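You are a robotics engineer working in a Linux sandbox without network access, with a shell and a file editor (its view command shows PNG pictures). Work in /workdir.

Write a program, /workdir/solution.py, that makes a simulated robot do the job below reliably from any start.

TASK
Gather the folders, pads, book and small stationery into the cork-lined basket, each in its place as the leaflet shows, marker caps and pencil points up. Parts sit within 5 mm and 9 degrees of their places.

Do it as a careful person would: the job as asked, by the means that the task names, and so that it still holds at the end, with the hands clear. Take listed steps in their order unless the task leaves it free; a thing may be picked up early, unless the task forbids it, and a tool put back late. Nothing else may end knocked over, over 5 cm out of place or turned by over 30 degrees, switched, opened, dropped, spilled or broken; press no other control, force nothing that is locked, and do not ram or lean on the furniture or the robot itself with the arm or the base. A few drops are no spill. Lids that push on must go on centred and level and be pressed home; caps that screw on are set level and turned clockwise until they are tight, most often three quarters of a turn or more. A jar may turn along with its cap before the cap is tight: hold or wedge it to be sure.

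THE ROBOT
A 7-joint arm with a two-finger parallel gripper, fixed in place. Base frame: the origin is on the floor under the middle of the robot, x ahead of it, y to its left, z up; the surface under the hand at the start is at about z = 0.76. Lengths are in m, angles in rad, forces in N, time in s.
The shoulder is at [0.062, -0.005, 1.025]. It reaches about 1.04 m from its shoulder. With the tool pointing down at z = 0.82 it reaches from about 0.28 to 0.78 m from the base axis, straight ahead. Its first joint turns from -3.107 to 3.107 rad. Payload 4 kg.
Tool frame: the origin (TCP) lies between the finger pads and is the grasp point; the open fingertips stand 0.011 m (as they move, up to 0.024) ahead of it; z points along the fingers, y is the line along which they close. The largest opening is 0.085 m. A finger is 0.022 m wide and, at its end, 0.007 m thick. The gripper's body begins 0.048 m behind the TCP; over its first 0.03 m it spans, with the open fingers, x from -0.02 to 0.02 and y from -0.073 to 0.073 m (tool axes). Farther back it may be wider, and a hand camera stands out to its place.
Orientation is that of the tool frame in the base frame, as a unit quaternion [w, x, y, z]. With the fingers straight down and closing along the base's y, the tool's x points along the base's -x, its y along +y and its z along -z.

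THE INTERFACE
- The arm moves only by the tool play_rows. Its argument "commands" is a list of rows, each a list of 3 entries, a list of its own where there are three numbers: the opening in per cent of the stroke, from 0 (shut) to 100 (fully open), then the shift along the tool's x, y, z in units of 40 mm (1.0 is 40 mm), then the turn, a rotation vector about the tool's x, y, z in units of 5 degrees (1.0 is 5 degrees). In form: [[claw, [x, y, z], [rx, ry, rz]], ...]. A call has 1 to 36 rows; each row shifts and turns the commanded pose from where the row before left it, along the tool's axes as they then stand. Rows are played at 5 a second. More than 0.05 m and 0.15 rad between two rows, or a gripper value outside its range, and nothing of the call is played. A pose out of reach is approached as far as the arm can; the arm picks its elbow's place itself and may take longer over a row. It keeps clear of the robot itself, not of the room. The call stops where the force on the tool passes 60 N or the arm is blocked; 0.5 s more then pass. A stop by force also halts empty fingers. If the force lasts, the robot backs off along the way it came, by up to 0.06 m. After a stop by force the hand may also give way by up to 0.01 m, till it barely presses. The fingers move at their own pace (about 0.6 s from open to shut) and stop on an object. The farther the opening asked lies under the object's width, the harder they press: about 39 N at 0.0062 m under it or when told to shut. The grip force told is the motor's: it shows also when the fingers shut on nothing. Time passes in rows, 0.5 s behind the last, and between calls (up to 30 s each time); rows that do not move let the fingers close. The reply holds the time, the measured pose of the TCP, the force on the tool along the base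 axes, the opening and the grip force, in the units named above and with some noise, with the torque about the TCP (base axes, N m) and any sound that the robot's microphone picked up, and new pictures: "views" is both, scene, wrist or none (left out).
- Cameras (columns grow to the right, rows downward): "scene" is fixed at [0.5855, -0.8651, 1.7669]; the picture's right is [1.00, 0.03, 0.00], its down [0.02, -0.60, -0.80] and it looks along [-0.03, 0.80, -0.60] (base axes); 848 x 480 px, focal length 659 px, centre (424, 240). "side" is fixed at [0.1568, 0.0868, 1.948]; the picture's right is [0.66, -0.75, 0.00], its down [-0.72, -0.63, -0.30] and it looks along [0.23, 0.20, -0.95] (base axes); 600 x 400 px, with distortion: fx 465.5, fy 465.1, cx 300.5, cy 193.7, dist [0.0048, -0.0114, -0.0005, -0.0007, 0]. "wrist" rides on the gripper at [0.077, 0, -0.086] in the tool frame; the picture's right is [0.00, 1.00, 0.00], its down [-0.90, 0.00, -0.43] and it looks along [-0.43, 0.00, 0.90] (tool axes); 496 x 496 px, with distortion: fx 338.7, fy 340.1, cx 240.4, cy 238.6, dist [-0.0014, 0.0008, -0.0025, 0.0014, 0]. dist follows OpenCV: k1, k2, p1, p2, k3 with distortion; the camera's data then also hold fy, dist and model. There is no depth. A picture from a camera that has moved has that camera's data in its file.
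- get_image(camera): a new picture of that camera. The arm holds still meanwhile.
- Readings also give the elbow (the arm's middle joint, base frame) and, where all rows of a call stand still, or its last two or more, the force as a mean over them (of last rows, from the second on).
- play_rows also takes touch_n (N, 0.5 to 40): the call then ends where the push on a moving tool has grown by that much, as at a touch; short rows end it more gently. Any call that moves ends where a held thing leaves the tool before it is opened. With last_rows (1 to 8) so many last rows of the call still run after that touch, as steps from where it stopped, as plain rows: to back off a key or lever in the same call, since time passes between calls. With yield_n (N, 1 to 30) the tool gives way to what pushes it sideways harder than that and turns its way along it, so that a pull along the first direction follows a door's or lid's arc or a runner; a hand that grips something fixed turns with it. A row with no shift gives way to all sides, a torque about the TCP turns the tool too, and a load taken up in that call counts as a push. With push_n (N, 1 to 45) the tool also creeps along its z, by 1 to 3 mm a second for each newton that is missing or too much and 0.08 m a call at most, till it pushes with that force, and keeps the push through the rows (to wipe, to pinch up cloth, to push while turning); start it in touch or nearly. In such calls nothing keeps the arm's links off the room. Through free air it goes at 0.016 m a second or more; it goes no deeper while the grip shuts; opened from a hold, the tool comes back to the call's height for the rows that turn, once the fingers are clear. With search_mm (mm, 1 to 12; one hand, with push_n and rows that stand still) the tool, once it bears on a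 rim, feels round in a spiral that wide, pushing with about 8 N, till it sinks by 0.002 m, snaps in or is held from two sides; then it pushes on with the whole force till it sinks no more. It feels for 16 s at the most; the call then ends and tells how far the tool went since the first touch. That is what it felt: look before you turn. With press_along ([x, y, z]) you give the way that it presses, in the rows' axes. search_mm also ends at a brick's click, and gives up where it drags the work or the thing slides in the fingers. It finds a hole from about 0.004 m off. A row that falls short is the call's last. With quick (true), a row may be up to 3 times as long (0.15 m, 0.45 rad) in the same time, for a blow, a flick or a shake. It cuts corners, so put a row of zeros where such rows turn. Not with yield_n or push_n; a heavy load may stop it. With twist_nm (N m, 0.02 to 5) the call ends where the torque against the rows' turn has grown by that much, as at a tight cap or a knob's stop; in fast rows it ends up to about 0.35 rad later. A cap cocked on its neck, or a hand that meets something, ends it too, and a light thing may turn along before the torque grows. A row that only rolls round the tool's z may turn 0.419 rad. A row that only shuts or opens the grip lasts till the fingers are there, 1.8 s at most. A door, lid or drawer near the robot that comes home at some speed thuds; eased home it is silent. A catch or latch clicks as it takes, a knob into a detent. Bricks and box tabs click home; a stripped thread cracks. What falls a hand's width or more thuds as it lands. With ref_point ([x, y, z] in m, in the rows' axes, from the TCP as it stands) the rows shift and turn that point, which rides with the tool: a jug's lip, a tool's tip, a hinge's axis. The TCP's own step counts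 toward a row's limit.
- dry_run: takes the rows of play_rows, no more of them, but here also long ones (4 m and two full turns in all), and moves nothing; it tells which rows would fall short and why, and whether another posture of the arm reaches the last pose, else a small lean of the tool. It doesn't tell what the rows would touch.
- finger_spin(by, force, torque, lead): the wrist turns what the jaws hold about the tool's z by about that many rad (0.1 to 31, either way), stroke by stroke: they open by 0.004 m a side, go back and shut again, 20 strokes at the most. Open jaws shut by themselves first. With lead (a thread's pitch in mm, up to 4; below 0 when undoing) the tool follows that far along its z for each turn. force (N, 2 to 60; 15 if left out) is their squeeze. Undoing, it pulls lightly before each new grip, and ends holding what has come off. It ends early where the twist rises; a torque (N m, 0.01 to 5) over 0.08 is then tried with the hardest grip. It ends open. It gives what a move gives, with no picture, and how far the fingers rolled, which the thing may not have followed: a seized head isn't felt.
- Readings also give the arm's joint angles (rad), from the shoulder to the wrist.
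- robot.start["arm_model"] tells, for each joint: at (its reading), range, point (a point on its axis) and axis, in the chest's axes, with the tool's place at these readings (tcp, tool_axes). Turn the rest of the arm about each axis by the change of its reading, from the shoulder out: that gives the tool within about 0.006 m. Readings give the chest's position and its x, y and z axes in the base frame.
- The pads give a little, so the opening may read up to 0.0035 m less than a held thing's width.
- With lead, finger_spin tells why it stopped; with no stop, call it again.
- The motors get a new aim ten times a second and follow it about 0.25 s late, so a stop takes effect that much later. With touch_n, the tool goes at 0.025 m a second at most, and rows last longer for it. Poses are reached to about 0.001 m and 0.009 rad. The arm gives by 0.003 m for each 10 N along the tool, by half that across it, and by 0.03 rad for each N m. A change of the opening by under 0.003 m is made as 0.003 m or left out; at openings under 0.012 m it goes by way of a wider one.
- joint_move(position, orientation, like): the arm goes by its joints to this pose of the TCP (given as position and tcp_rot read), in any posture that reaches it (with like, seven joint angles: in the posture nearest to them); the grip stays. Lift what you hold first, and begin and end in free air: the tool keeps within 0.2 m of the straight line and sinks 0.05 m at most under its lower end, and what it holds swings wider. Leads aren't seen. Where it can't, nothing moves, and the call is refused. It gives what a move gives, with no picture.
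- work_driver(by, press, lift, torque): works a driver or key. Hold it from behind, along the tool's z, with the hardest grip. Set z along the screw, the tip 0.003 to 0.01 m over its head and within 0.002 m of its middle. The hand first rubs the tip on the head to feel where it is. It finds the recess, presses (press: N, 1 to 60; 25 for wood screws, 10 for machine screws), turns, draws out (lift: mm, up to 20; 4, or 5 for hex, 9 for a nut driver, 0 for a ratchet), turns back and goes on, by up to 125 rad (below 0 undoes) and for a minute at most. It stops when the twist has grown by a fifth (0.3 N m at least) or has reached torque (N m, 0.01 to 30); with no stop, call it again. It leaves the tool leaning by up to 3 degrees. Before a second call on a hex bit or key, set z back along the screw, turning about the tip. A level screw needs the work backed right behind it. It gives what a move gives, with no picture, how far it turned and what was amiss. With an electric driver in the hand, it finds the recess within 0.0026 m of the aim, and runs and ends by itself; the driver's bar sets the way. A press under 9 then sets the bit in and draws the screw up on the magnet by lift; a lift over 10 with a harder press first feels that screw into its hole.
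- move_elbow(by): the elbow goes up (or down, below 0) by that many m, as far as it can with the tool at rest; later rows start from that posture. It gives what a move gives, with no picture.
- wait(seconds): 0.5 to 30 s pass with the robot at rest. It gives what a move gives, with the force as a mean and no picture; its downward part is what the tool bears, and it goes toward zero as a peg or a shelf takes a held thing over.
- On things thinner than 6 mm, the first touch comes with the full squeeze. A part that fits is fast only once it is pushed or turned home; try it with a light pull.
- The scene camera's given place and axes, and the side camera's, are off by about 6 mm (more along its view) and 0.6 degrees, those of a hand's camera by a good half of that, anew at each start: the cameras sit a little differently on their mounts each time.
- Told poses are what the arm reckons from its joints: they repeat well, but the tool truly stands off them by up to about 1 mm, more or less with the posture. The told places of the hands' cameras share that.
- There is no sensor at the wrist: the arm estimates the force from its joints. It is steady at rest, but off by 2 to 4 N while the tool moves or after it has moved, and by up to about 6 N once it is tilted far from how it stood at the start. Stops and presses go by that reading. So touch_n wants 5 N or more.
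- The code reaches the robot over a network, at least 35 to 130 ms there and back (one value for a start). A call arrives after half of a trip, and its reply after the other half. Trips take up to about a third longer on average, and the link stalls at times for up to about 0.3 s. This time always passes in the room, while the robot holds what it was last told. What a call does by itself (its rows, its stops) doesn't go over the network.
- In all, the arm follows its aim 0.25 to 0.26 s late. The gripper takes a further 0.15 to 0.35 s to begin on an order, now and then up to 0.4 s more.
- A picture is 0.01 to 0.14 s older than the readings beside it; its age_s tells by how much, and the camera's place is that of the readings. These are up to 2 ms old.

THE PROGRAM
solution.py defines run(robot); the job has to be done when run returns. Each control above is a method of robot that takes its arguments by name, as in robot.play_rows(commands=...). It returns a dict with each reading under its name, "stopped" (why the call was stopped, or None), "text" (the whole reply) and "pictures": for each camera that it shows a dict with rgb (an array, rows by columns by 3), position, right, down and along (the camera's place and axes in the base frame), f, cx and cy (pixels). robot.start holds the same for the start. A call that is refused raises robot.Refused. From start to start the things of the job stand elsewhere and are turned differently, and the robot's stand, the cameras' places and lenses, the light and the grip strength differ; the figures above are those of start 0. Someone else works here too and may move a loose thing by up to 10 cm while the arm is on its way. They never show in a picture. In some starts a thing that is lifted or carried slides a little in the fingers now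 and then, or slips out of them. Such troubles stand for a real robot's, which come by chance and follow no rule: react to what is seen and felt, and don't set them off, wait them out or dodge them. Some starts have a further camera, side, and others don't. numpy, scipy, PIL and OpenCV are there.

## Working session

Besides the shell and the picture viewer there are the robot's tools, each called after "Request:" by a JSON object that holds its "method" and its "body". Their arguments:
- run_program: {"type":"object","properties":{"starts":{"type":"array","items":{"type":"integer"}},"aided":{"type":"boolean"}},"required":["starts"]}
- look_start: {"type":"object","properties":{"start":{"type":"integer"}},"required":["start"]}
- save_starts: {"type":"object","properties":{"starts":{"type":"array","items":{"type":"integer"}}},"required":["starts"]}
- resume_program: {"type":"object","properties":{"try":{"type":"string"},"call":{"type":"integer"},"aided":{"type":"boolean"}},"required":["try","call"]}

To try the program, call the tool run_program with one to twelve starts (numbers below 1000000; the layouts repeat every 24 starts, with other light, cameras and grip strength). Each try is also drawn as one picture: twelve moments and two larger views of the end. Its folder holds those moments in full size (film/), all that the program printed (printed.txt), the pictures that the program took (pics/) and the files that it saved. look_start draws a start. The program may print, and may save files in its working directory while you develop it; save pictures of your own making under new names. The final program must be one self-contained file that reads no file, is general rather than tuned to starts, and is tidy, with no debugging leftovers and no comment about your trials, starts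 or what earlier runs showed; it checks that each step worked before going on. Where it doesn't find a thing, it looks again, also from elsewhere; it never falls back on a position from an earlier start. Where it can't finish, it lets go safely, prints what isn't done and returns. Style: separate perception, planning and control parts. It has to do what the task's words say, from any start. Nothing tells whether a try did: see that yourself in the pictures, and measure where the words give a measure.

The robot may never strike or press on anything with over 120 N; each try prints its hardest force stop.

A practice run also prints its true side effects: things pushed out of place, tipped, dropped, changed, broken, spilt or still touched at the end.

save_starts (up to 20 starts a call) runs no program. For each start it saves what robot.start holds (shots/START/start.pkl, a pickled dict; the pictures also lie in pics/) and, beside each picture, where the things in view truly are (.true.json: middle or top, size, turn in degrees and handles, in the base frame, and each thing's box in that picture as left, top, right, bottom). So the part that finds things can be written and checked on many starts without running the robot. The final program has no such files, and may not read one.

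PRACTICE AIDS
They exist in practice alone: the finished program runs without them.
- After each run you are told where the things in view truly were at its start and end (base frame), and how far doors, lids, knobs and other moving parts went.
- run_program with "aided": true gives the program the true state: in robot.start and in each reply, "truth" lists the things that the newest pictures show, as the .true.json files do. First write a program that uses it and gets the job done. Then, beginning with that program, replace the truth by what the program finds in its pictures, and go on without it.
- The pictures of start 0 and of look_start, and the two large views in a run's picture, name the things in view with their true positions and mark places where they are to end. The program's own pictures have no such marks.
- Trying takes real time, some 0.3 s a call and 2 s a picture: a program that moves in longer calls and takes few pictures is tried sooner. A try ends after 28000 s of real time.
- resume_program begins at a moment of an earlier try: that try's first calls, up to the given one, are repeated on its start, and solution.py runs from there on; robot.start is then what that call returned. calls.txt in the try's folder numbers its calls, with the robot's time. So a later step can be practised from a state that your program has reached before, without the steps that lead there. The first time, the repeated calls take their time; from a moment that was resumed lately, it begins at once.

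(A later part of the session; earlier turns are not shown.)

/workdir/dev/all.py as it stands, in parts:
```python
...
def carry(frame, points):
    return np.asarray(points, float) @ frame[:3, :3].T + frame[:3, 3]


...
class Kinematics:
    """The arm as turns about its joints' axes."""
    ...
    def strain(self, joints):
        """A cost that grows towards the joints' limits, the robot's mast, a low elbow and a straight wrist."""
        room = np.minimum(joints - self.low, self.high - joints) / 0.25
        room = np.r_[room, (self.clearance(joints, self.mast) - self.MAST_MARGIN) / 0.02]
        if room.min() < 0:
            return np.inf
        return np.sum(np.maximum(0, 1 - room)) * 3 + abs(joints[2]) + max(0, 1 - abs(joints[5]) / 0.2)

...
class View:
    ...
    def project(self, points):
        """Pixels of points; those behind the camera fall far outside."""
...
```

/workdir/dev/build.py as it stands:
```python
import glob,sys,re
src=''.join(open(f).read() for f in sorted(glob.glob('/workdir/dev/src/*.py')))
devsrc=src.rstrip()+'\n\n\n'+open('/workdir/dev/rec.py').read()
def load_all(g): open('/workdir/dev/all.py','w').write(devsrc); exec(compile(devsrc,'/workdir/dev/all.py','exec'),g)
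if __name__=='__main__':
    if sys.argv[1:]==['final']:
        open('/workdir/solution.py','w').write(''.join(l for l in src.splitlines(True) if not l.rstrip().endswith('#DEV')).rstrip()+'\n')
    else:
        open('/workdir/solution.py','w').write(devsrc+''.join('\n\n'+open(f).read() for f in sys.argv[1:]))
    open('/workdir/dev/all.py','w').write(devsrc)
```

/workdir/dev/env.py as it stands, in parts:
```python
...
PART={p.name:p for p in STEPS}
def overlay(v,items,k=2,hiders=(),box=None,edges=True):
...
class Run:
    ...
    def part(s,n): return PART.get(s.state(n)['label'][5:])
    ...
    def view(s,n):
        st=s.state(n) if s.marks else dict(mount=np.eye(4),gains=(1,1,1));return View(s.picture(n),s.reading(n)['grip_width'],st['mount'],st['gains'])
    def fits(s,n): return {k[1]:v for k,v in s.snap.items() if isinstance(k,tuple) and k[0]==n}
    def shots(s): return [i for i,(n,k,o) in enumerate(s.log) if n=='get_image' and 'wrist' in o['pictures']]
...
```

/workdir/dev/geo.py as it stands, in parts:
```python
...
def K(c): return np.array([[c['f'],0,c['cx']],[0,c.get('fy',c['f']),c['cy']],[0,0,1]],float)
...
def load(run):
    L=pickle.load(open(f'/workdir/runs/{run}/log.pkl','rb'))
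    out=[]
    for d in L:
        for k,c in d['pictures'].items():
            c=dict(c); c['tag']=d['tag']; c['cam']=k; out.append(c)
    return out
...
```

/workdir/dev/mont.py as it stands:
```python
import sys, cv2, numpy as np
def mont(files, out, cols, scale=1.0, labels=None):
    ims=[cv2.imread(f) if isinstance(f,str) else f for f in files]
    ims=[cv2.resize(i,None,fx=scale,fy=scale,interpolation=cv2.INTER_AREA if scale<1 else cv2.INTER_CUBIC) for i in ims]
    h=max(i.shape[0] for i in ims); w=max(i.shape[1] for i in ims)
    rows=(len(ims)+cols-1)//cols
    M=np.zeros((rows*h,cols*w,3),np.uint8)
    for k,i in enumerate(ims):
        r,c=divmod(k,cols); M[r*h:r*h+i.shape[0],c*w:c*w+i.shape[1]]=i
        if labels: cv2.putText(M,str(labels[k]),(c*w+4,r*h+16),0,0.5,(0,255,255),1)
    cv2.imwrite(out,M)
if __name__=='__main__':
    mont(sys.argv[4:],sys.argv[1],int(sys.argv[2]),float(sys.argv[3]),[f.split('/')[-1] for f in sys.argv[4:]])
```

```bash
cd /workdir/dev; python3 - <<'E'
from env import *
rows=pickle.load(open('jm.pkl','rb'));K=Kinematics(Run('015_start55').log[0][2])
rows=[r for r in rows if r[0][:3] in('011','012','014','015') and not(r[0]=='015_start55' and r[1]>190)]
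fin=[r for r,s in zip(rows,rows[1:]) if s[1]!=r[1]+1]
print(len(fin))
S=np.array([K.strain(r[3]) for r in fin]);print(np.histogram(S,[0,.5,1,1.5,2,2.5,3,4,100])[0],np.isinf(S).sum())
for r,s in zip(fin,S):
    if s>2.2 or abs(r[3][4])>2 or abs(r[3][2])>1: print(r[0],r[1],'%.1f'%s,np.round(r[3],2),np.round(r[7],2),'REF' if r[4] is None else '')
E
```

```text
4998
[4130  410  165   92   88   77   31    2] 3
011_start0 12 3.4 [-0.09  0.08 -0.9   1.75  0.1   1.17  2.95] [0.33 0.25 1.07] 
011_start0 28 2.6 [ 0.98  0.33 -0.9   1.27  0.34  1.44 -0.39] [0.06 0.48 1.15] 
011_start0 40 2.5 [ 1.06  0.42  0.    0.86  0.55  1.94 -1.67] [0.4  0.31 1.23] 
011_start0 73 2.4 [ 0.84  0.33  0.    0.87  0.19  1.93 -1.56] [0.39 0.29 1.23] 
011_start0 126 2.8 [ 0.98  0.42  0.    0.78  0.19  1.96 -1.69] [0.36 0.35 1.22] 
011_start1 50 2.9 [ 0.21  0.26  0.    0.96  0.37  1.97 -1.64] [ 0.45 -0.02  1.25] 
011_start1 73 2.9 [ 0.27  0.46  0.    0.81  0.55  1.97 -1.65] [ 0.53 -0.02  1.23] 
011_start1 356 2.5 [ 0.3  -0.05  0.45  2.12 -0.12  0.52 -2.9 ] [ 0.48 -0.04  1.03] 
011_start1 422 3.0 [-1.03  0.56  0.    1.33 -1.22  1.98  2.01] [ 0.48 -0.18  1.23] 
011_start1 479 2.2 [-0.4   0.67  0.    0.83  0.22  1.92  0.69] [ 0.49 -0.25  1.09] 
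011_start10 41 2.8 [ 0.41  0.29  0.    1.05  0.52  1.97 -1.82] [0.45 0.02 1.23] 
011_start10 63 2.3 [ 0.15  0.57  0.    0.66  0.74  1.92 -1.45] [ 0.58 -0.12  1.25] 
011_start10 281 2.6 [ 0.34  0.34  0.    0.9   0.18  1.95 -1.84] [0.47 0.09 1.22] 
011_start10 415 2.4 [-0.64  1.13  0.    0.42  0.14  1.91  0.41] [ 0.52 -0.39  0.92] 
011_start11 38 2.6 [ 0.42  0.12  0.    1.19  0.34  1.95 -1.89] [0.38 0.04 1.23] 
011_start11 60 2.5 [-0.14  0.62  0.    0.45  0.56  1.93 -1.2 ] [ 0.58 -0.23  1.25] 
011_start11 98 3.3 [ 0.6   0.07  0.    1.29  0.31  1.96 -2.08] [0.34 0.09 1.22] 
011_start11 194 2.2 [0.18 0.05 0.   1.83 0.08 0.92 2.93] [0.48 0.06 1.06] REF
011_start11 273 2.8 [-0.52  0.58  0.    0.75  0.08  1.97  0.49] [ 0.47 -0.26  1.15] 
011_start11 342 2.4 [-0.31  0.62  0.    0.93  0.09  1.94  0.27] [ 0.49 -0.16  1.09] 
011_start11 854 2.5 [-0.42 -0.17  0.    2.11 -0.45  0.93  0.94] [ 0.39 -0.03  1.05] REF
011_start2 12 3.5 [-0.1   0.08 -0.9   1.75  0.09  1.18  2.96] [0.33 0.25 1.07] 
011_start2 38 2.6 [ 1.06  0.42  0.    0.86  0.55  1.95 -1.67] [0.4  0.31 1.23] 
011_start2 81 2.4 [ 0.85  0.33  0.    0.87  0.19  1.93 -1.56] [0.39 0.29 1.23] 
011_start2 282 2.3 [ 0.86  0.47  0.    0.75  0.    1.93 -1.65] [0.37 0.37 1.2 ] 
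011_start3 13 3.3 [-0.17  0.11 -0.9   1.68  0.12  1.22  2.94] [0.37 0.22 1.08] 
011_start3 40 2.7 [ 1.16  0.45  0.    0.95  0.88  1.96 -1.68] [0.43 0.29 1.26] 
011_start3 124 2.6 [ 1.03  0.29  0.    0.96  0.37  1.95 -1.69] [0.35 0.29 1.24] 
011_start3 223 1.4 [ 0.81  0.04 -0.45  2.21 -2.06 -0.27 -1.29] [0.27 0.42 1.03] 
011_start3 301 2.8 [ 0.91  0.53  0.    0.66  0.19  1.97 -1.63] [0.4  0.36 1.2 ] 
011_start4 38 2.9 [-0.06  0.38  0.    0.79  0.    1.97 -1.51] [ 0.5  -0.03  1.23] 
011_start4 243 3.1 [-0.15 -0.01  0.    1.93 -0.09  0.79 -2.94] [ 0.48 -0.04  1.06] 
011_start4 306 2.2 [-0.62  0.54  0.    0.82  0.11  1.92  0.67] [ 0.43 -0.3   1.15] 
011_start4 318 2.3 [-1.03  0.62  0.    1.43 -1.16  1.92  2.17] [ 0.48 -0.18  1.17] 
011_start4 375 2.6 [-0.41  0.66  0.    0.86  0.15  1.94  0.47] [ 0.48 -0.23  1.09] 
011_start5 14 3.5 [ 0.77 -0.21  0.9   1.91  0.2   1.2   2.96] [ 0.36 -0.1   1.07] 
011_start5 21 2.3 [-0.32 -0.24  0.45  1.78  0.1   1.13  0.01] [ 0.3  -0.28  1.16] 
011_start5 43 2.4 [-0.24  0.28  0.    0.94  0.    1.93 -1.33] [ 0.46 -0.1   1.23] 
011_start5 64 2.7 [-0.25  0.35  0.    0.83  0.    1.96 -1.32] [ 0.48 -0.11  1.23] 
011_start5 554 2.9 [-0.61  0.61  0.    0.69  0.11  1.97  0.64] [ 0.45 -0.31  1.15] 
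011_start5 566 2.4 [-1.25  0.59  0.    1.34 -1.22  1.93  2.04] [ 0.44 -0.28  1.21] 
011_start6 12 3.5 [-0.19  0.09 -0.9   1.73  0.1   1.19  2.96] [0.36 0.22 1.07] 
011_start6 38 2.6 [ 1.04  0.57  0.    0.71  0.74  1.95 -1.57] [0.47 0.31 1.23] 
011_start6 108 2.4 [ 0.89  0.39  0.    0.82  0.19  1.93 -1.6 ] [0.39 0.32 1.22] 
011_start7 37 2.8 [ 0.41  0.3   0.    1.05  0.52  1.97 -1.82] [0.45 0.02 1.23] 
011_start7 59 2.3 [ 0.14  0.57  0.    0.65  0.75  1.93 -1.45] [ 0.58 -0.12  1.25] 
011_start7 138 2.2 [ 0.33  0.27  0.    0.99  0.18  1.92 -1.85] [0.45 0.08 1.22] 
011_start8 39 2.4 [ 1.08  0.37  0.    0.95  0.54  1.93 -1.7 ] [0.39 0.29 1.23] 
011_start8 220 2.6 [ 0.96  0.61  0.    0.6   0.19  1.95 -1.68] [0.41 0.4  1.18] 
011_start8 351 2.2 [ 1.    0.53  0.    0.73  0.18  1.92 -1.73] [0.37 0.39 1.18] 
011_start9 39 2.5 [ 1.09  0.37  0.    0.94  0.54  1.94 -1.71] [0.38 0.3  1.23] 
011_start9 59 2.7 [ 1.17  0.33  0.    1.    0.53  1.96 -1.78] [0.34 0.3  1.23] 
011_start9 78 2.3 [ 0.67  0.68  0.    0.53 -0.    1.92 -1.45] [0.5  0.35 1.15] 
011_start9 203 2.3 [ 0.98  0.67  0.    0.54  0.    1.92 -1.76] [0.37 0.47 1.16] 
012_start24 12 3.1 [-0.08  0.1  -0.9   1.75  0.12  1.17  2.93] [0.34 0.25 1.06] 
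012_start24 38 2.6 [ 1.06  0.42 -0.01  0.86  0.55  1.95 -1.67] [0.4  0.31 1.23] 
012_start24 60 2.4 [ 0.84  0.33 -0.01  0.87  0.19  1.93 -1.56] [0.39 0.29 1.23] 
012_start24 102 2.8 [ 0.98  0.42  0.    0.78  0.19  1.96 -1.69] [0.36 0.35 1.22] 
012_start25 63 2.9 [ 0.28  0.46  0.01  0.8   0.55  1.97 -1.65] [ 0.53 -0.02  1.23] 
012_start25 179 2.9 [ 0.49 -0.07  0.62  2.13 -0.08  0.51 -2.94] [ 0.48 -0.04  1.03] 
012_start25 254 2.9 [-1.05  0.56 -0.03  1.33 -1.21  1.97  2.  ] [ 0.48 -0.18  1.23] 
012_start25 311 2.4 [-0.38  0.4  -0.01  1.1   0.22  1.93  0.66] [ 0.4  -0.2   1.15] 
012_start26 12 3.2 [-0.09  0.1  -0.9   1.73  0.11  1.19  2.94] [0.34 0.25 1.07] 
012_start26 38 2.6 [ 1.05  0.42 -0.01  0.86  0.55  1.95 -1.67] [0.4  0.31 1.23] 
012_start26 58 2.4 [ 0.84  0.34 -0.01  0.87  0.19  1.93 -1.56] [0.39 0.29 1.23] 
012_start27 13 3.3 [-0.16  0.11 -0.9   1.74  0.12  1.18  2.94] [0.36 0.23 1.07] 
012_start27 40 3.0 [ 1.12  0.59  0.02  0.72  0.9   1.98 -1.57] [0.46 0.32 1.26] 
012_start27 109 2.7 [ 1.03  0.29 -0.01  0.96  0.37  1.95 -1.69] [0.35 0.29 1.24] 
012_start27 128 3.0 [ 0.48  0.55  0.01  0.61 -0.01  1.98 -1.26] [0.51 0.24 1.2 ] 
012_start27 217 2.8 [ 0.92  0.53  0.01  0.66  0.18  1.96 -1.62] [0.4  0.36 1.2 ] 
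012_start28 37 2.7 [ 0.06  0.37  0.    0.81  0.19  1.96 -1.56] [ 0.5  -0.02  1.23] 
012_start28 105 2.2 [ 0.1   0.35  0.01  0.86 -0.    1.92 -1.67] [0.5  0.04 1.22] 
012_start28 173 3.4 [ 0.53  0.03  0.7   1.86 -0.1   0.92 -2.93] [ 0.48 -0.04  1.06] 
012_start28 236 2.3 [-0.62  0.54 -0.01  0.82  0.12  1.92  0.66] [ 0.43 -0.3   1.15] 
012_start28 305 2.6 [-0.42  0.66 -0.01  0.85  0.16  1.95  0.46] [ 0.48 -0.23  1.09] 
012_start29 17 3.5 [ 0.76 -0.21  0.9   1.93  0.2   1.19  2.96] [ 0.36 -0.1   1.06] 
012_start29 24 2.3 [-0.32 -0.24  0.45  1.79  0.1   1.13  0.01] [ 0.3  -0.28  1.16] 
012_start29 46 2.4 [-0.24  0.27 -0.01  0.94  0.    1.93 -1.34] [ 0.46 -0.09  1.23] 
012_start29 67 2.7 [-0.25  0.35  0.    0.83  0.    1.96 -1.32] [ 0.48 -0.11  1.23] 
012_start29 114 2.2 [-0.1   0.35  0.01  0.86 -0.    1.92 -1.46] [ 0.5  -0.04  1.22] 
012_start29 162 3.0 [-0.1   0.44  0.01  0.73 -0.01  1.98 -1.46] [ 0.52 -0.05  1.22] 
012_start29 326 2.9 [-0.62  0.61 -0.01  0.7   0.11  1.97  0.64] [ 0.45 -0.31  1.15] 
012_start29 338 2.3 [-1.27  0.59 -0.03  1.35 -1.21  1.92  2.03] [ 0.44 -0.28  1.21] 
012_start30 12 3.4 [-0.18  0.1  -0.9   1.74  0.11  1.18  2.95] [0.36 0.22 1.07] 
012_start30 40 2.3 [ 0.55  0.23 -0.01  1.01 -0.18  1.92 -1.4 ] [0.36 0.25 1.23] 
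012_start30 102 2.4 [ 0.89  0.39  0.    0.82  0.19  1.93 -1.6 ] [0.39 0.32 1.22] 
012_start30 291 1.3 [-0.5   1.16 -1.01  1.   -0.53  1.76  1.79] [0.53 0.18 1.11] 
012_start31 39 2.6 [ 0.29  0.27 -0.01  1.01  0.36  1.95 -1.75] [0.45 0.02 1.23] 
012_start31 73 2.3 [ 0.17  0.57  0.06  0.65  0.71  1.92 -1.44] [ 0.58 -0.12  1.25] 
012_start31 115 2.2 [ 0.33  0.27 -0.    1.    0.18  1.92 -1.85] [0.45 0.08 1.22] 
012_start31 217 2.8 [-2.13  0.14 -2.2   2.27 -2.57 -0.25 -0.54] [0.48 0.01 1.03] 
012_start31 418 2.5 [-0.35  0.31 -0.03  1.23  0.12  1.94  0.35] [ 0.37 -0.14  1.15] 
012_start32 40 2.5 [ 1.05  0.37 -0.04  0.94  0.55  1.93 -1.71] [0.39 0.29 1.23] 
012_start32 60 3.0 [ 1.17  0.34 -0.03  1.03  0.71  1.98 -1.76] [0.37 0.28 1.25] 
012_start32 205 2.6 [ 0.96  0.61  0.01  0.6   0.18  1.94 -1.67] [0.41 0.4  1.18] 
012_start32 248 2.2 [ 1.    0.53  0.01  0.72  0.18  1.92 -1.72] [0.37 0.39 1.18] 
012_start34 36 2.9 [ 0.4   0.29 -0.02  1.05  0.52  1.97 -1.82] [0.45 0.02 1.23] 
012_start34 58 2.2 [ 0.17  0.57  0.06  0.66  0.71  1.91 -1.44] [ 0.58 -0.12  1.25] 
012_start34 78 2.2 [-0.12  0.35  0.01  0.86 -0.    1.92 -1.44] [ 0.5  -0.05  1.22] 
012_start34 99 2.7 [ 0.34  0.15 -0.01  1.08  0.18  1.95 -1.86] [0.4  0.07 1.24] 
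012_start34 137 2.6 [ 0.33  0.46  0.01  0.77  0.17  1.95 -1.83] [0.52 0.1  1.2 ] 
012_start34 201 1.3 [-1.1   0.15 -1.23  1.94 -2.32 -0.18  2.56] [0.62 0.02 1.15] REF
012_start34 203 6.4 [-1.57  0.09 -1.65  2.05 -2.94 -0.6   2.95] [0.48 0.01 1.03] REF
012_start34 336 2.4 [-0.41  0.6  -0.01  0.96  0.06  1.93  0.16] [ 0.46 -0.19  1.09] 
012_start34 359 2.6 [-0.61  0.08 -0.47  2.28  0.05  0.79  2.86] [ 0.31 -0.04  0.91] 
014_start26 12 3.2 [-0.09  0.1  -0.9   1.73  0.11  1.19  2.94] [0.34 0.25 1.07] 
014_start26 206 2.6 [ 0.65  0.17 -0.45  2.4   0.72  0.64  1.21] [0.28 0.18 0.89] 
014_start29 17 3.5 [ 0.76 -0.21  0.9   1.93  0.2   1.18  2.96] [ 0.36 -0.1   1.06] 
014_start29 24 2.3 [-0.32 -0.24  0.45  1.79  0.1   1.12  0.01] [ 0.3  -0.28  1.15] 
014_start29 191 3.7 [ 0.62  0.06 -0.46  2.44  0.51  0.79  0.98] [0.24 0.12 0.9 ] 
014_start31 110 2.6 [-0.73  0.56 -0.01  0.81 -0.2   1.94  0.66] [ 0.46 -0.27  1.15] 
014_start31 213 2.7 [ 0.59  0.15 -0.45  2.41  0.61  0.76  0.9 ] [0.26 0.12 0.89] 
014_start31 236 3.2 [-1.08 -0.04  0.01  2.3  -0.42  0.95 -1.24] [ 0.25 -0.15  0.95] 
014_start31 284 1.3 [-2.19  0.09 -1.34  1.96  0.05  0.72  0.1 ] [ 0.33 -0.31  1.04] 
014_start32 18 inf [ 1.53  0.11  0.21  1.39  0.18  1.21 -0.29] [0.23 0.46 1.19] REF
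014_start32 113 5.3 [ 0.34  1.29  0.    0.21  0.22  1.93 -0.64] [0.67 0.15 0.87] 
014_start32 323 2.6 [ 0.7   0.16  0.45  2.4  -0.48  0.29 -2.51] [0.38 0.12 0.89] 
014_start33 268 2.4 [ 0.41  0.27  0.    2.42 -0.98  0.37 -1.62] [0.32 0.21 0.86] 
014_start33 308 1.2 [-1.06  0.78 -1.23  2.13 -0.72  0.78  2.09] [0.39 0.2  1.04] 
014_start35 77 2.8 [-0.52  0.59 -0.    0.74  0.09  1.97  0.49] [ 0.47 -0.26  1.15] 
014_start35 160 1.1 [-1.62  0.75 -1.1   2.06 -0.88  1.05  2.24] [ 0.44 -0.02  1.09] 
014_start35 533 2.5 [-0.42 -0.17  0.    2.11 -0.45  0.93  0.93] [ 0.39 -0.03  1.05] REF
015_start48 13 3.5 [-0.1   0.07 -0.9   1.73  0.09  1.2   2.96] [0.33 0.25 1.08] 
015_start48 40 2.6 [ 1.06  0.42 -0.01  0.86  0.55  1.95 -1.67] [0.4  0.31 1.23] 
015_start48 60 2.4 [ 0.84  0.33 -0.01  0.87  0.19  1.93 -1.57] [0.38 0.29 1.23] 
015_start48 102 2.8 [ 0.98  0.42  0.    0.78  0.19  1.96 -1.69] [0.36 0.35 1.22] 
015_start49 39 2.9 [ 0.2   0.26 -0.01  0.96  0.38  1.98 -1.65] [ 0.45 -0.02  1.25] 
015_start49 62 2.9 [ 0.28  0.46  0.01  0.8   0.55  1.97 -1.65] [ 0.53 -0.02  1.23] 
015_start49 169 2.9 [ 0.49 -0.06  0.63  2.13 -0.08  0.51 -2.94] [ 0.48 -0.04  1.03] 
015_start49 305 2.4 [-0.38  0.4  -0.01  1.09  0.22  1.93  0.66] [ 0.4  -0.2   1.15] 
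015_start50 13 3.2 [-0.07  0.1  -0.9   1.72  0.11  1.2   2.93] [0.34 0.26 1.07] 
015_start50 28 3.3 [-0.07  0.09 -0.9   1.73  0.11  1.19  2.94] [0.33 0.25 1.07] 
015_start50 55 2.6 [ 1.06  0.42 -0.01  0.86  0.55  1.95 -1.67] [0.4  0.31 1.23] 
015_start50 75 2.4 [ 0.84  0.34 -0.01  0.87  0.19  1.93 -1.57] [0.39 0.29 1.23] 
015_start50 197 2.3 [ 0.86  0.47  0.01  0.75 -0.    1.93 -1.65] [0.37 0.37 1.2 ] 
015_start51 13 3.2 [-0.17  0.12 -0.9   1.74  0.13  1.17  2.93] [0.36 0.23 1.06] 
015_start51 43 2.7 [ 0.76  0.41 -0.01  0.76  0.19  1.96 -1.47] [0.43 0.28 1.23] 
015_start51 115 2.7 [ 1.03  0.29 -0.01  0.95  0.37  1.95 -1.69] [0.35 0.29 1.24] 
015_start51 223 2.8 [ 0.92  0.53  0.01  0.66  0.18  1.97 -1.62] [0.4  0.36 1.2 ] 
015_start52 37 2.7 [ 0.07  0.37  0.    0.81  0.19  1.96 -1.56] [ 0.5  -0.02  1.23] 
015_start52 145 2.2 [ 0.1   0.35  0.01  0.87 -0.    1.92 -1.67] [0.5  0.05 1.22] 
015_start52 261 3.4 [ 0.54  0.03  0.7   1.86 -0.1   0.92 -2.93] [ 0.48 -0.04  1.06] 
015_start52 324 2.3 [-0.62  0.54 -0.01  0.82  0.12  1.92  0.66] [ 0.43 -0.3   1.15] 
015_start52 393 2.6 [-0.42  0.65 -0.01  0.86  0.16  1.94  0.46] [ 0.48 -0.23  1.09] 
015_start52 442 3.1 [-1.2  -0.03  0.01  2.29 -0.44  0.91 -1.36] [ 0.24 -0.18  0.95] 
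015_start52 461 3.4 [-2.02 -0.11 -0.61  2.07 -0.55  1.06  1.44] [ 0.25 -0.27  1.04] 
015_start52 464 2.5 [-1.26  0.12  0.    2.43 -0.65  0.5  -1.55] [ 0.23 -0.24  0.89] 
015_start53 15 3.8 [ 0.75 -0.19  0.9   1.9   0.18  1.2   2.98] [ 0.37 -0.1   1.07] 
015_start53 22 2.3 [-0.32 -0.24  0.45  1.79  0.1   1.13  0.01] [ 0.3  -0.28  1.16] 
015_start53 44 2.4 [-0.24  0.27 -0.01  0.94  0.    1.93 -1.33] [ 0.46 -0.1   1.23] 
015_start53 67 2.7 [-0.25  0.35  0.    0.83 -0.    1.96 -1.32] [ 0.48 -0.11  1.23] 
015_start53 113 2.2 [-0.1   0.35  0.01  0.87 -0.    1.92 -1.46] [ 0.5  -0.05  1.22] 
015_start53 394 2.9 [-0.62  0.61 -0.01  0.7   0.11  1.97  0.65] [ 0.45 -0.31  1.15] 
015_start53 406 2.3 [-1.27  0.59 -0.03  1.34 -1.21  1.92  2.03] [ 0.44 -0.28  1.21] 
015_start53 666 2.3 [-0.25 -0.1   0.9   2.08  0.03  0.69  0.13] [ 0.22 -0.36  1.03] 
015_start54 14 3.5 [-0.19  0.09 -0.9   1.74  0.1   1.19  2.96] [0.36 0.22 1.07] 
015_start54 42 2.7 [ 0.75  0.41 -0.01  0.75  0.19  1.96 -1.47] [0.43 0.28 1.23] 
015_start54 173 2.4 [ 0.89  0.4   0.    0.81  0.19  1.94 -1.61] [0.39 0.32 1.22] 
015_start54 386 1.3 [-0.5   1.16 -1.01  1.   -0.53  1.76  1.79] [0.53 0.18 1.11] 
015_start54 424 2.6 [ 1.3   0.12 -0.02  1.69  0.31  1.49  1.05] [0.23 0.28 1.07] 
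015_start55 49 2.5 [ 0.29  0.26 -0.02  1.02  0.36  1.94 -1.75] [0.45 0.02 1.23] 
015_start55 70 2.8 [ 0.42  0.23 -0.02  1.14  0.52  1.96 -1.86] [0.43 0.02 1.23] 
015_start55 111 2.7 [ 0.34  0.15 -0.01  1.08  0.18  1.95 -1.86] [0.4  0.07 1.24] 
015_start55 188 1.4 [-0.97  0.13 -1.18  1.95 -2.08 -0.15 -0.84] [0.62 0.07 1.17] REF
015_start55 190 3.3 [-1.77  0.14 -1.88  2.   -2.86 -0.68 -0.25] [0.48 0.01 1.06] REF
015_start56 18 inf [ 1.53  0.11  0.2   1.38  0.19  1.22 -0.29] [0.23 0.46 1.19] REF
015_start56 41 2.5 [ 1.06  0.37 -0.04  0.94  0.56  1.94 -1.71] [0.39 0.3  1.23] 
015_start56 62 2.8 [ 1.49  0.36  0.5   1.02  0.55  1.91 -1.63] [0.37 0.28 1.25] 
015_start56 177 2.6 [ 0.96  0.61  0.01  0.59  0.18  1.95 -1.68] [0.41 0.4  1.18] 
015_start56 460 2.7 [ 0.78  0.11  0.52  2.37 -0.36  0.35 -2.63] [0.38 0.12 0.9 ] 
015_start57 17 inf [ 1.6   0.17  0.2   1.31  0.18  1.23 -0.27] [0.19 0.5  1.2 ] REF
015_start57 41 2.4 [ 1.13  0.48 -0.    0.78  0.56  1.93 -1.75] [0.4  0.36 1.23] 
015_start57 70 2.5 [ 1.46  0.34  0.5   1.01  0.37  1.9  -1.66] [0.34 0.3  1.23] 
015_start57 89 2.3 [ 0.67  0.68  0.    0.53 -0.    1.93 -1.45] [0.5  0.35 1.15] 
015_start57 133 2.7 [ 0.67  0.62  0.    0.56 -0.    1.95 -1.45] [0.48 0.33 1.18] 
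015_start57 260 2.3 [ 0.99  0.68  0.01  0.53 -0.    1.93 -1.76] [0.37 0.47 1.16] 
015_start59 38 2.7 [ 0.39  0.13 -0.04  1.19  0.35  1.95 -1.89] [0.39 0.04 1.23] 
015_start59 60 2.6 [-0.12  0.63  0.08  0.44  0.5   1.93 -1.18] [ 0.58 -0.22  1.25] 
015_start59 153 3.2 [ 0.56  0.07 -0.04  1.29  0.32  1.96 -2.08] [0.34 0.09 1.22] 
015_start59 332 2.8 [-0.52  0.59 -0.    0.74  0.09  1.97  0.5 ] [ 0.47 -0.26  1.15] 
015_start59 401 2.5 [-0.31  0.62 -0.01  0.93  0.1   1.94  0.28] [ 0.49 -0.16  1.09] 
```

```bash
cd /workdir/dev; grep -h " leaflet sup" ../runs/01[1245]_*/trace.txt | awk '{printf "%s ",$4}'; echo; for r in 49 52; do grep -A14 "pink cube t" ../runs/015_start$r/trace.txt | grep -v "basket\|track" | tail -13| cut -c1-110; done; python3 - <<'E'
from env import *
R=Run('015_start58');f=R.fits(45)['leaflet'][0];S=[n for n in R.shots() if 14<n<46]
vs=sorted([R.view(n) for n in S],key=lambda v:np.linalg.norm(v.project(carry(f@LEAFLET_LEAN,Z*.15))-v.centre))[:2]
ims=[np.ascontiguousarray(overlay(v,[(LEAFLET,f)],1)) for v in vs]
for r,a in (('015_start49',481),('015_start52',560)):
    R=Run(r);S=[n for n in R.shots() if n>a]
    for n in (S[1],S[-1]): 
        v=R.view(n);ims.append(np.ascontiguousarray(overlay(v,[(PART[l].shape,f[0]) for l,f in R.fits(n).items() if l in PART],1)))
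mont(ims,'/workdir/dev/a.png',3,1.0)
E
```

```text
0.95 0.98 0.73 0.98 0.87 0.95 0.88 0.95 0.92 0.98 0.98 0.88 0.98 0.96 0.81 0.94 0.88 0.99 0.95 0.96 0.97 0.75 0.79 0.99 0.98 0.90 0.83 0.83 0.90 0.90 0.79 0.98 0.90 0.97 0.95 0.97 0.95 0.83 0.69 0.69 0.70 0.69 0.69 0.69 0.69 0.97 
 480 STOP call play_rows why stopped in row 5: the held thing left the tool; the commanded pose is  force 1.8 
 480 TROUBLE why it slipped from the fingers
 481 ==== pink cube t=1152 wall 1148 cpu 82
 489 pink cube sup 0.82 n 83 d -9.2 -1.8 0.5 r 0.0 -0.0 0.0
 489 plan cost 3.2 final True short 4.0 lean 0.0
 495 near sup 0.95 n 108 d 0.1 0.2 -0.3 r -0.0 0.0 0.0
 498 grip width 44.8 want 45.0
 506 insert aside -0.0 0.0 0.0 sunk 10.1 of 10.2 stopped False
 509 seated sup 0.86 n 63 part pink cube lean 0.2 -0.0 -0.0
 509 ==== staple box t=1203 wall 1199 cpu 85
 509 plan cost 1.2 final True short 6.0 lean 0.0
 516 near sup 0.96 n 98 d 0.3 0.3 -0.4 r -0.0 0.0 -0.1
 519 grip width 20.0 want 20.0
 559 STOP call joint_move why the held thing left the tool; the commanded pose is now the measured o force -0.
 559 TROUBLE why it slipped from the fingers
 560 ==== pink cube t=1447 wall 1340 cpu 64
 567 pink cube sup 0.99 n 80 d -7.2 -1.0 -0.3 r 0.4 -0.3 1.1
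 567 plan cost 3.2 final True short 4.0 lean 0.0
 572 near sup 0.98 n 102 d -0.0 -0.0 -0.3 r -0.0 -0.0 0.1
 575 grip width 44.8 want 45.0
 583 insert aside 0.0 -0.0 0.0 sunk 10.4 of 10.2 stopped False
 586 seated sup 0.92 n 62 part pink cube lean -0.1 0.5 0.0
 586 ==== staple box t=1503 wall 1390 cpu 67
 586 plan cost 2.3 final True short 6.0 lean 0.0
 593 near sup 0.97 n 96 d -0.0 0.1 -0.2 r -0.0 0.0 0.1
 596 grip width 20.0 want 20.0
```

View /workdir/dev/a.png

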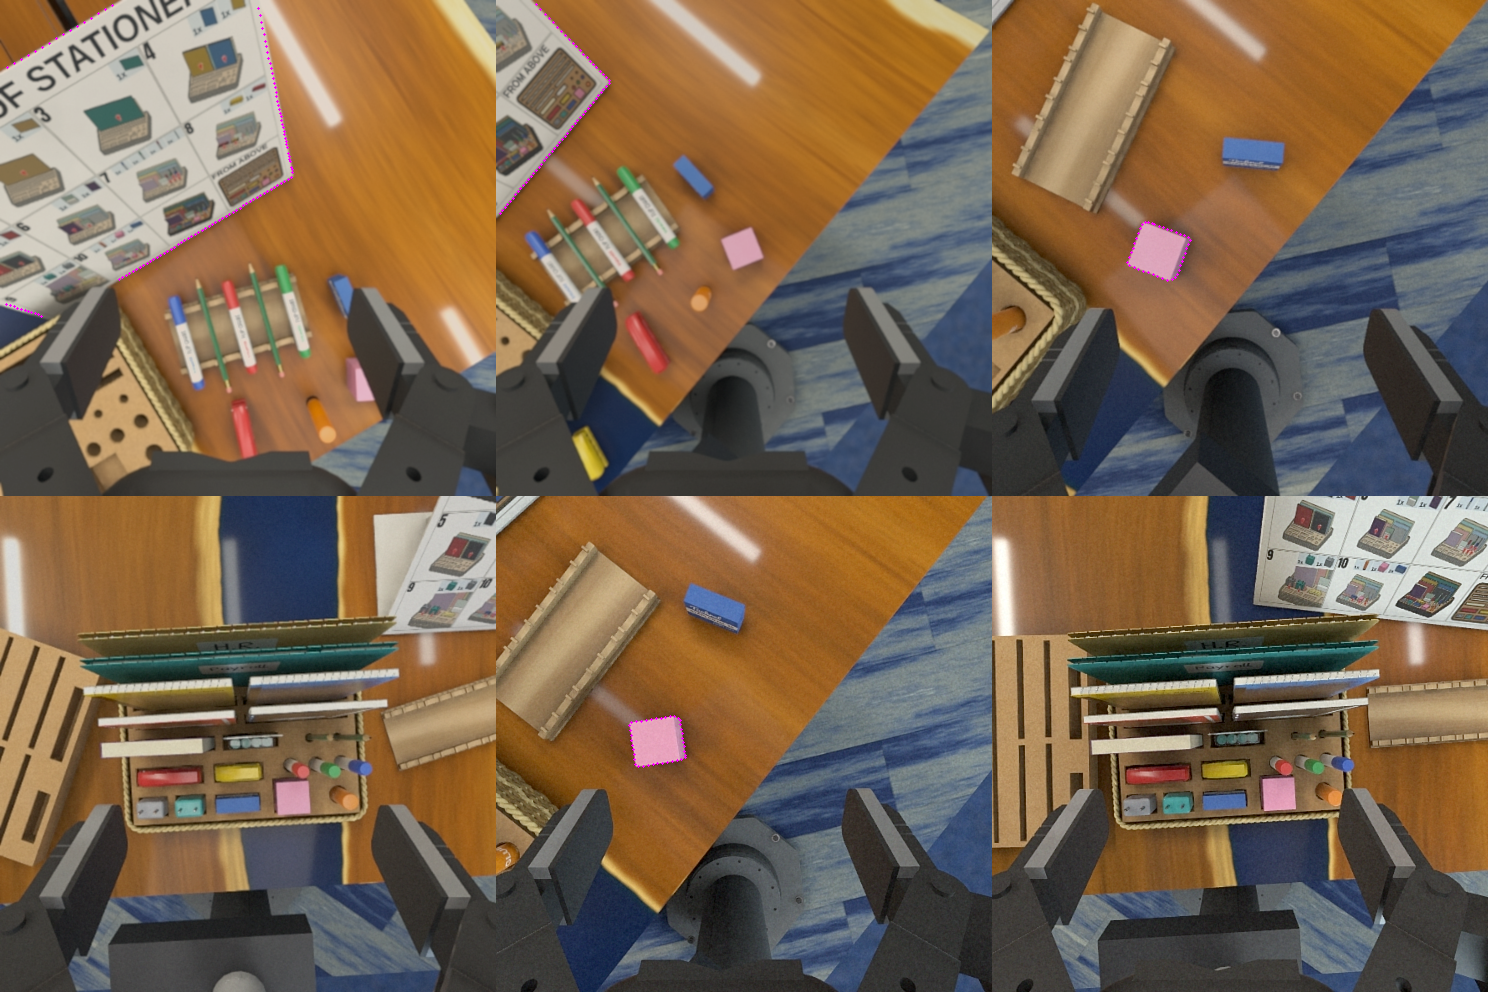

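```bash
cd /workdir/dev; awk '$1>=455 && $1<=600' ../runs/015_start53/trace.txt | grep -v "STOP\|insert aside.*True" | cut -c1-110|head -40; python3 - <<'E'
from env import *
ims=[]
for r,ns in (('015_start53',(477,479,505,545)),('015_start49',(376,378)),('015_start52',(448,450)),('015_start48',(464,))):
    R=Run(r)
    for n in ns:
        n=min(R.shots(),key=lambda m:abs(m-n));v=R.view(n);p=R.part(n)
        items=[(PART[l].shape if l in PART else p.shape,f[0]) for l,f in R.fits(n).items() if l in PART or l in('track','near')]
        im=np.ascontiguousarray(overlay(v,items,1));cv2.putText(im,r[-2:]+' '+str(n),(4,16),0,.6,(0,255,255),2);ims.append(im)
mont(ims,'/workdir/dev/a.png',3,.85)
E
```

```text
 458 basket sup 0.78 n 242 d 0.3 0.0 -0.0 r 0.0 -0.0 -0.1
 460 basket sup 0.72 n 244 d 0.1 0.2 0.0 r -0.0 0.0 -0.1
 462 insert aside -0.0 0.0 0.0 sunk 4.9 of 4.3 stopped False
 465 seated sup 0.91 n 51 part red stapler lean -1.8 0.5 0.0
 465 ==== teal charger t=1223 wall 1139 cpu 59
 465 plan cost 1.5 final True short 4.0 lean 0.0
 468 track sup 0.90 n 54 d 0.4 0.4 0.0 r -0.0 -0.0 -0.3
 470 near sup 0.86 n 69 d 0.0 -0.0 0.1 r 0.0 -0.0 -0.3
 473 grip width 24.1 want 24.0
 477 basket sup 0.77 n 174 d 0.2 0.4 0.0 r -0.0 -0.0 0.1
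 479 basket sup 0.74 n 160 d 0.9 0.3 -0.0 r 0.0 -0.0 0.0
 500 TROUBLE why it does not go into its pocket
 501 ==== teal charger t=1294 wall 1223 cpu 61
 506 basket sup 0.84 n 468 d -0.2 -0.3 -0.0 r -0.0 0.0 0.2
 510 TROUBLE why the way down was not free
 511 ==== teal charger t=1323 wall 1258 cpu 63
 516 basket sup 0.83 n 458 d 0.2 -0.2 -0.2 r 0.0 0.0 -0.0
 520 TROUBLE why the way down was not free
 521 ==== teal charger t=1351 wall 1290 cpu 65
 526 basket sup 0.82 n 465 d 0.1 -0.0 -0.0 r -0.0 -0.0 0.0
 530 TROUBLE why the way down was not free
 531 ==== teal charger t=1380 wall 1321 cpu 67
 536 basket sup 0.82 n 458 d 0.0 0.0 0.1 r -0.0 -0.0 -0.0
 540 TROUBLE why the way down was not free
 541 ==== teal charger t=1408 wall 1353 cpu 69
 546 basket sup 0.82 n 461 d -0.2 -0.1 -0.1 r 0.0 0.0 0.1
 550 TROUBLE why the way down was not free
 558 ==== grey charger t=1451 wall 1391 cpu 71
 558 plan cost 0.4 final True short 2.0 lean 0.0
 561 track sup 0.86 n 61 d 0.1 -0.5 0.0 r -0.0 0.0 -0.6
 563 near sup 0.85 n 78 d -0.2 -0.1 0.1 r -0.0 0.0 0.3
 566 grip width 24.1 want 24.0
 571 basket sup 0.79 n 184 d 0.3 0.3 -0.0 r 0.0 -0.0 -0.4
 573 basket sup 0.73 n 171 d -0.4 0.5 0.0 r -0.0 0.0 -0.1
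 575 insert aside -0.0 0.0 0.0 sunk 12.1 of 12.2 stopped False
 578 seated sup 0.88 n 52 part grey charger lean 0.9 0.3 0.0
 578 ==== glue stick t=1503 wall 1432 cpu 72
 578 plan cost 0.0 final True short 0.0 lean 0.0
 583 track sup 0.90 n 50 d 0.0 0.1 0.2 r -0.0 0.0 0.0
 585 near sup 0.91 n 85 d -0.1 0.2 0.3 r -0.0 -0.0 0.0
```

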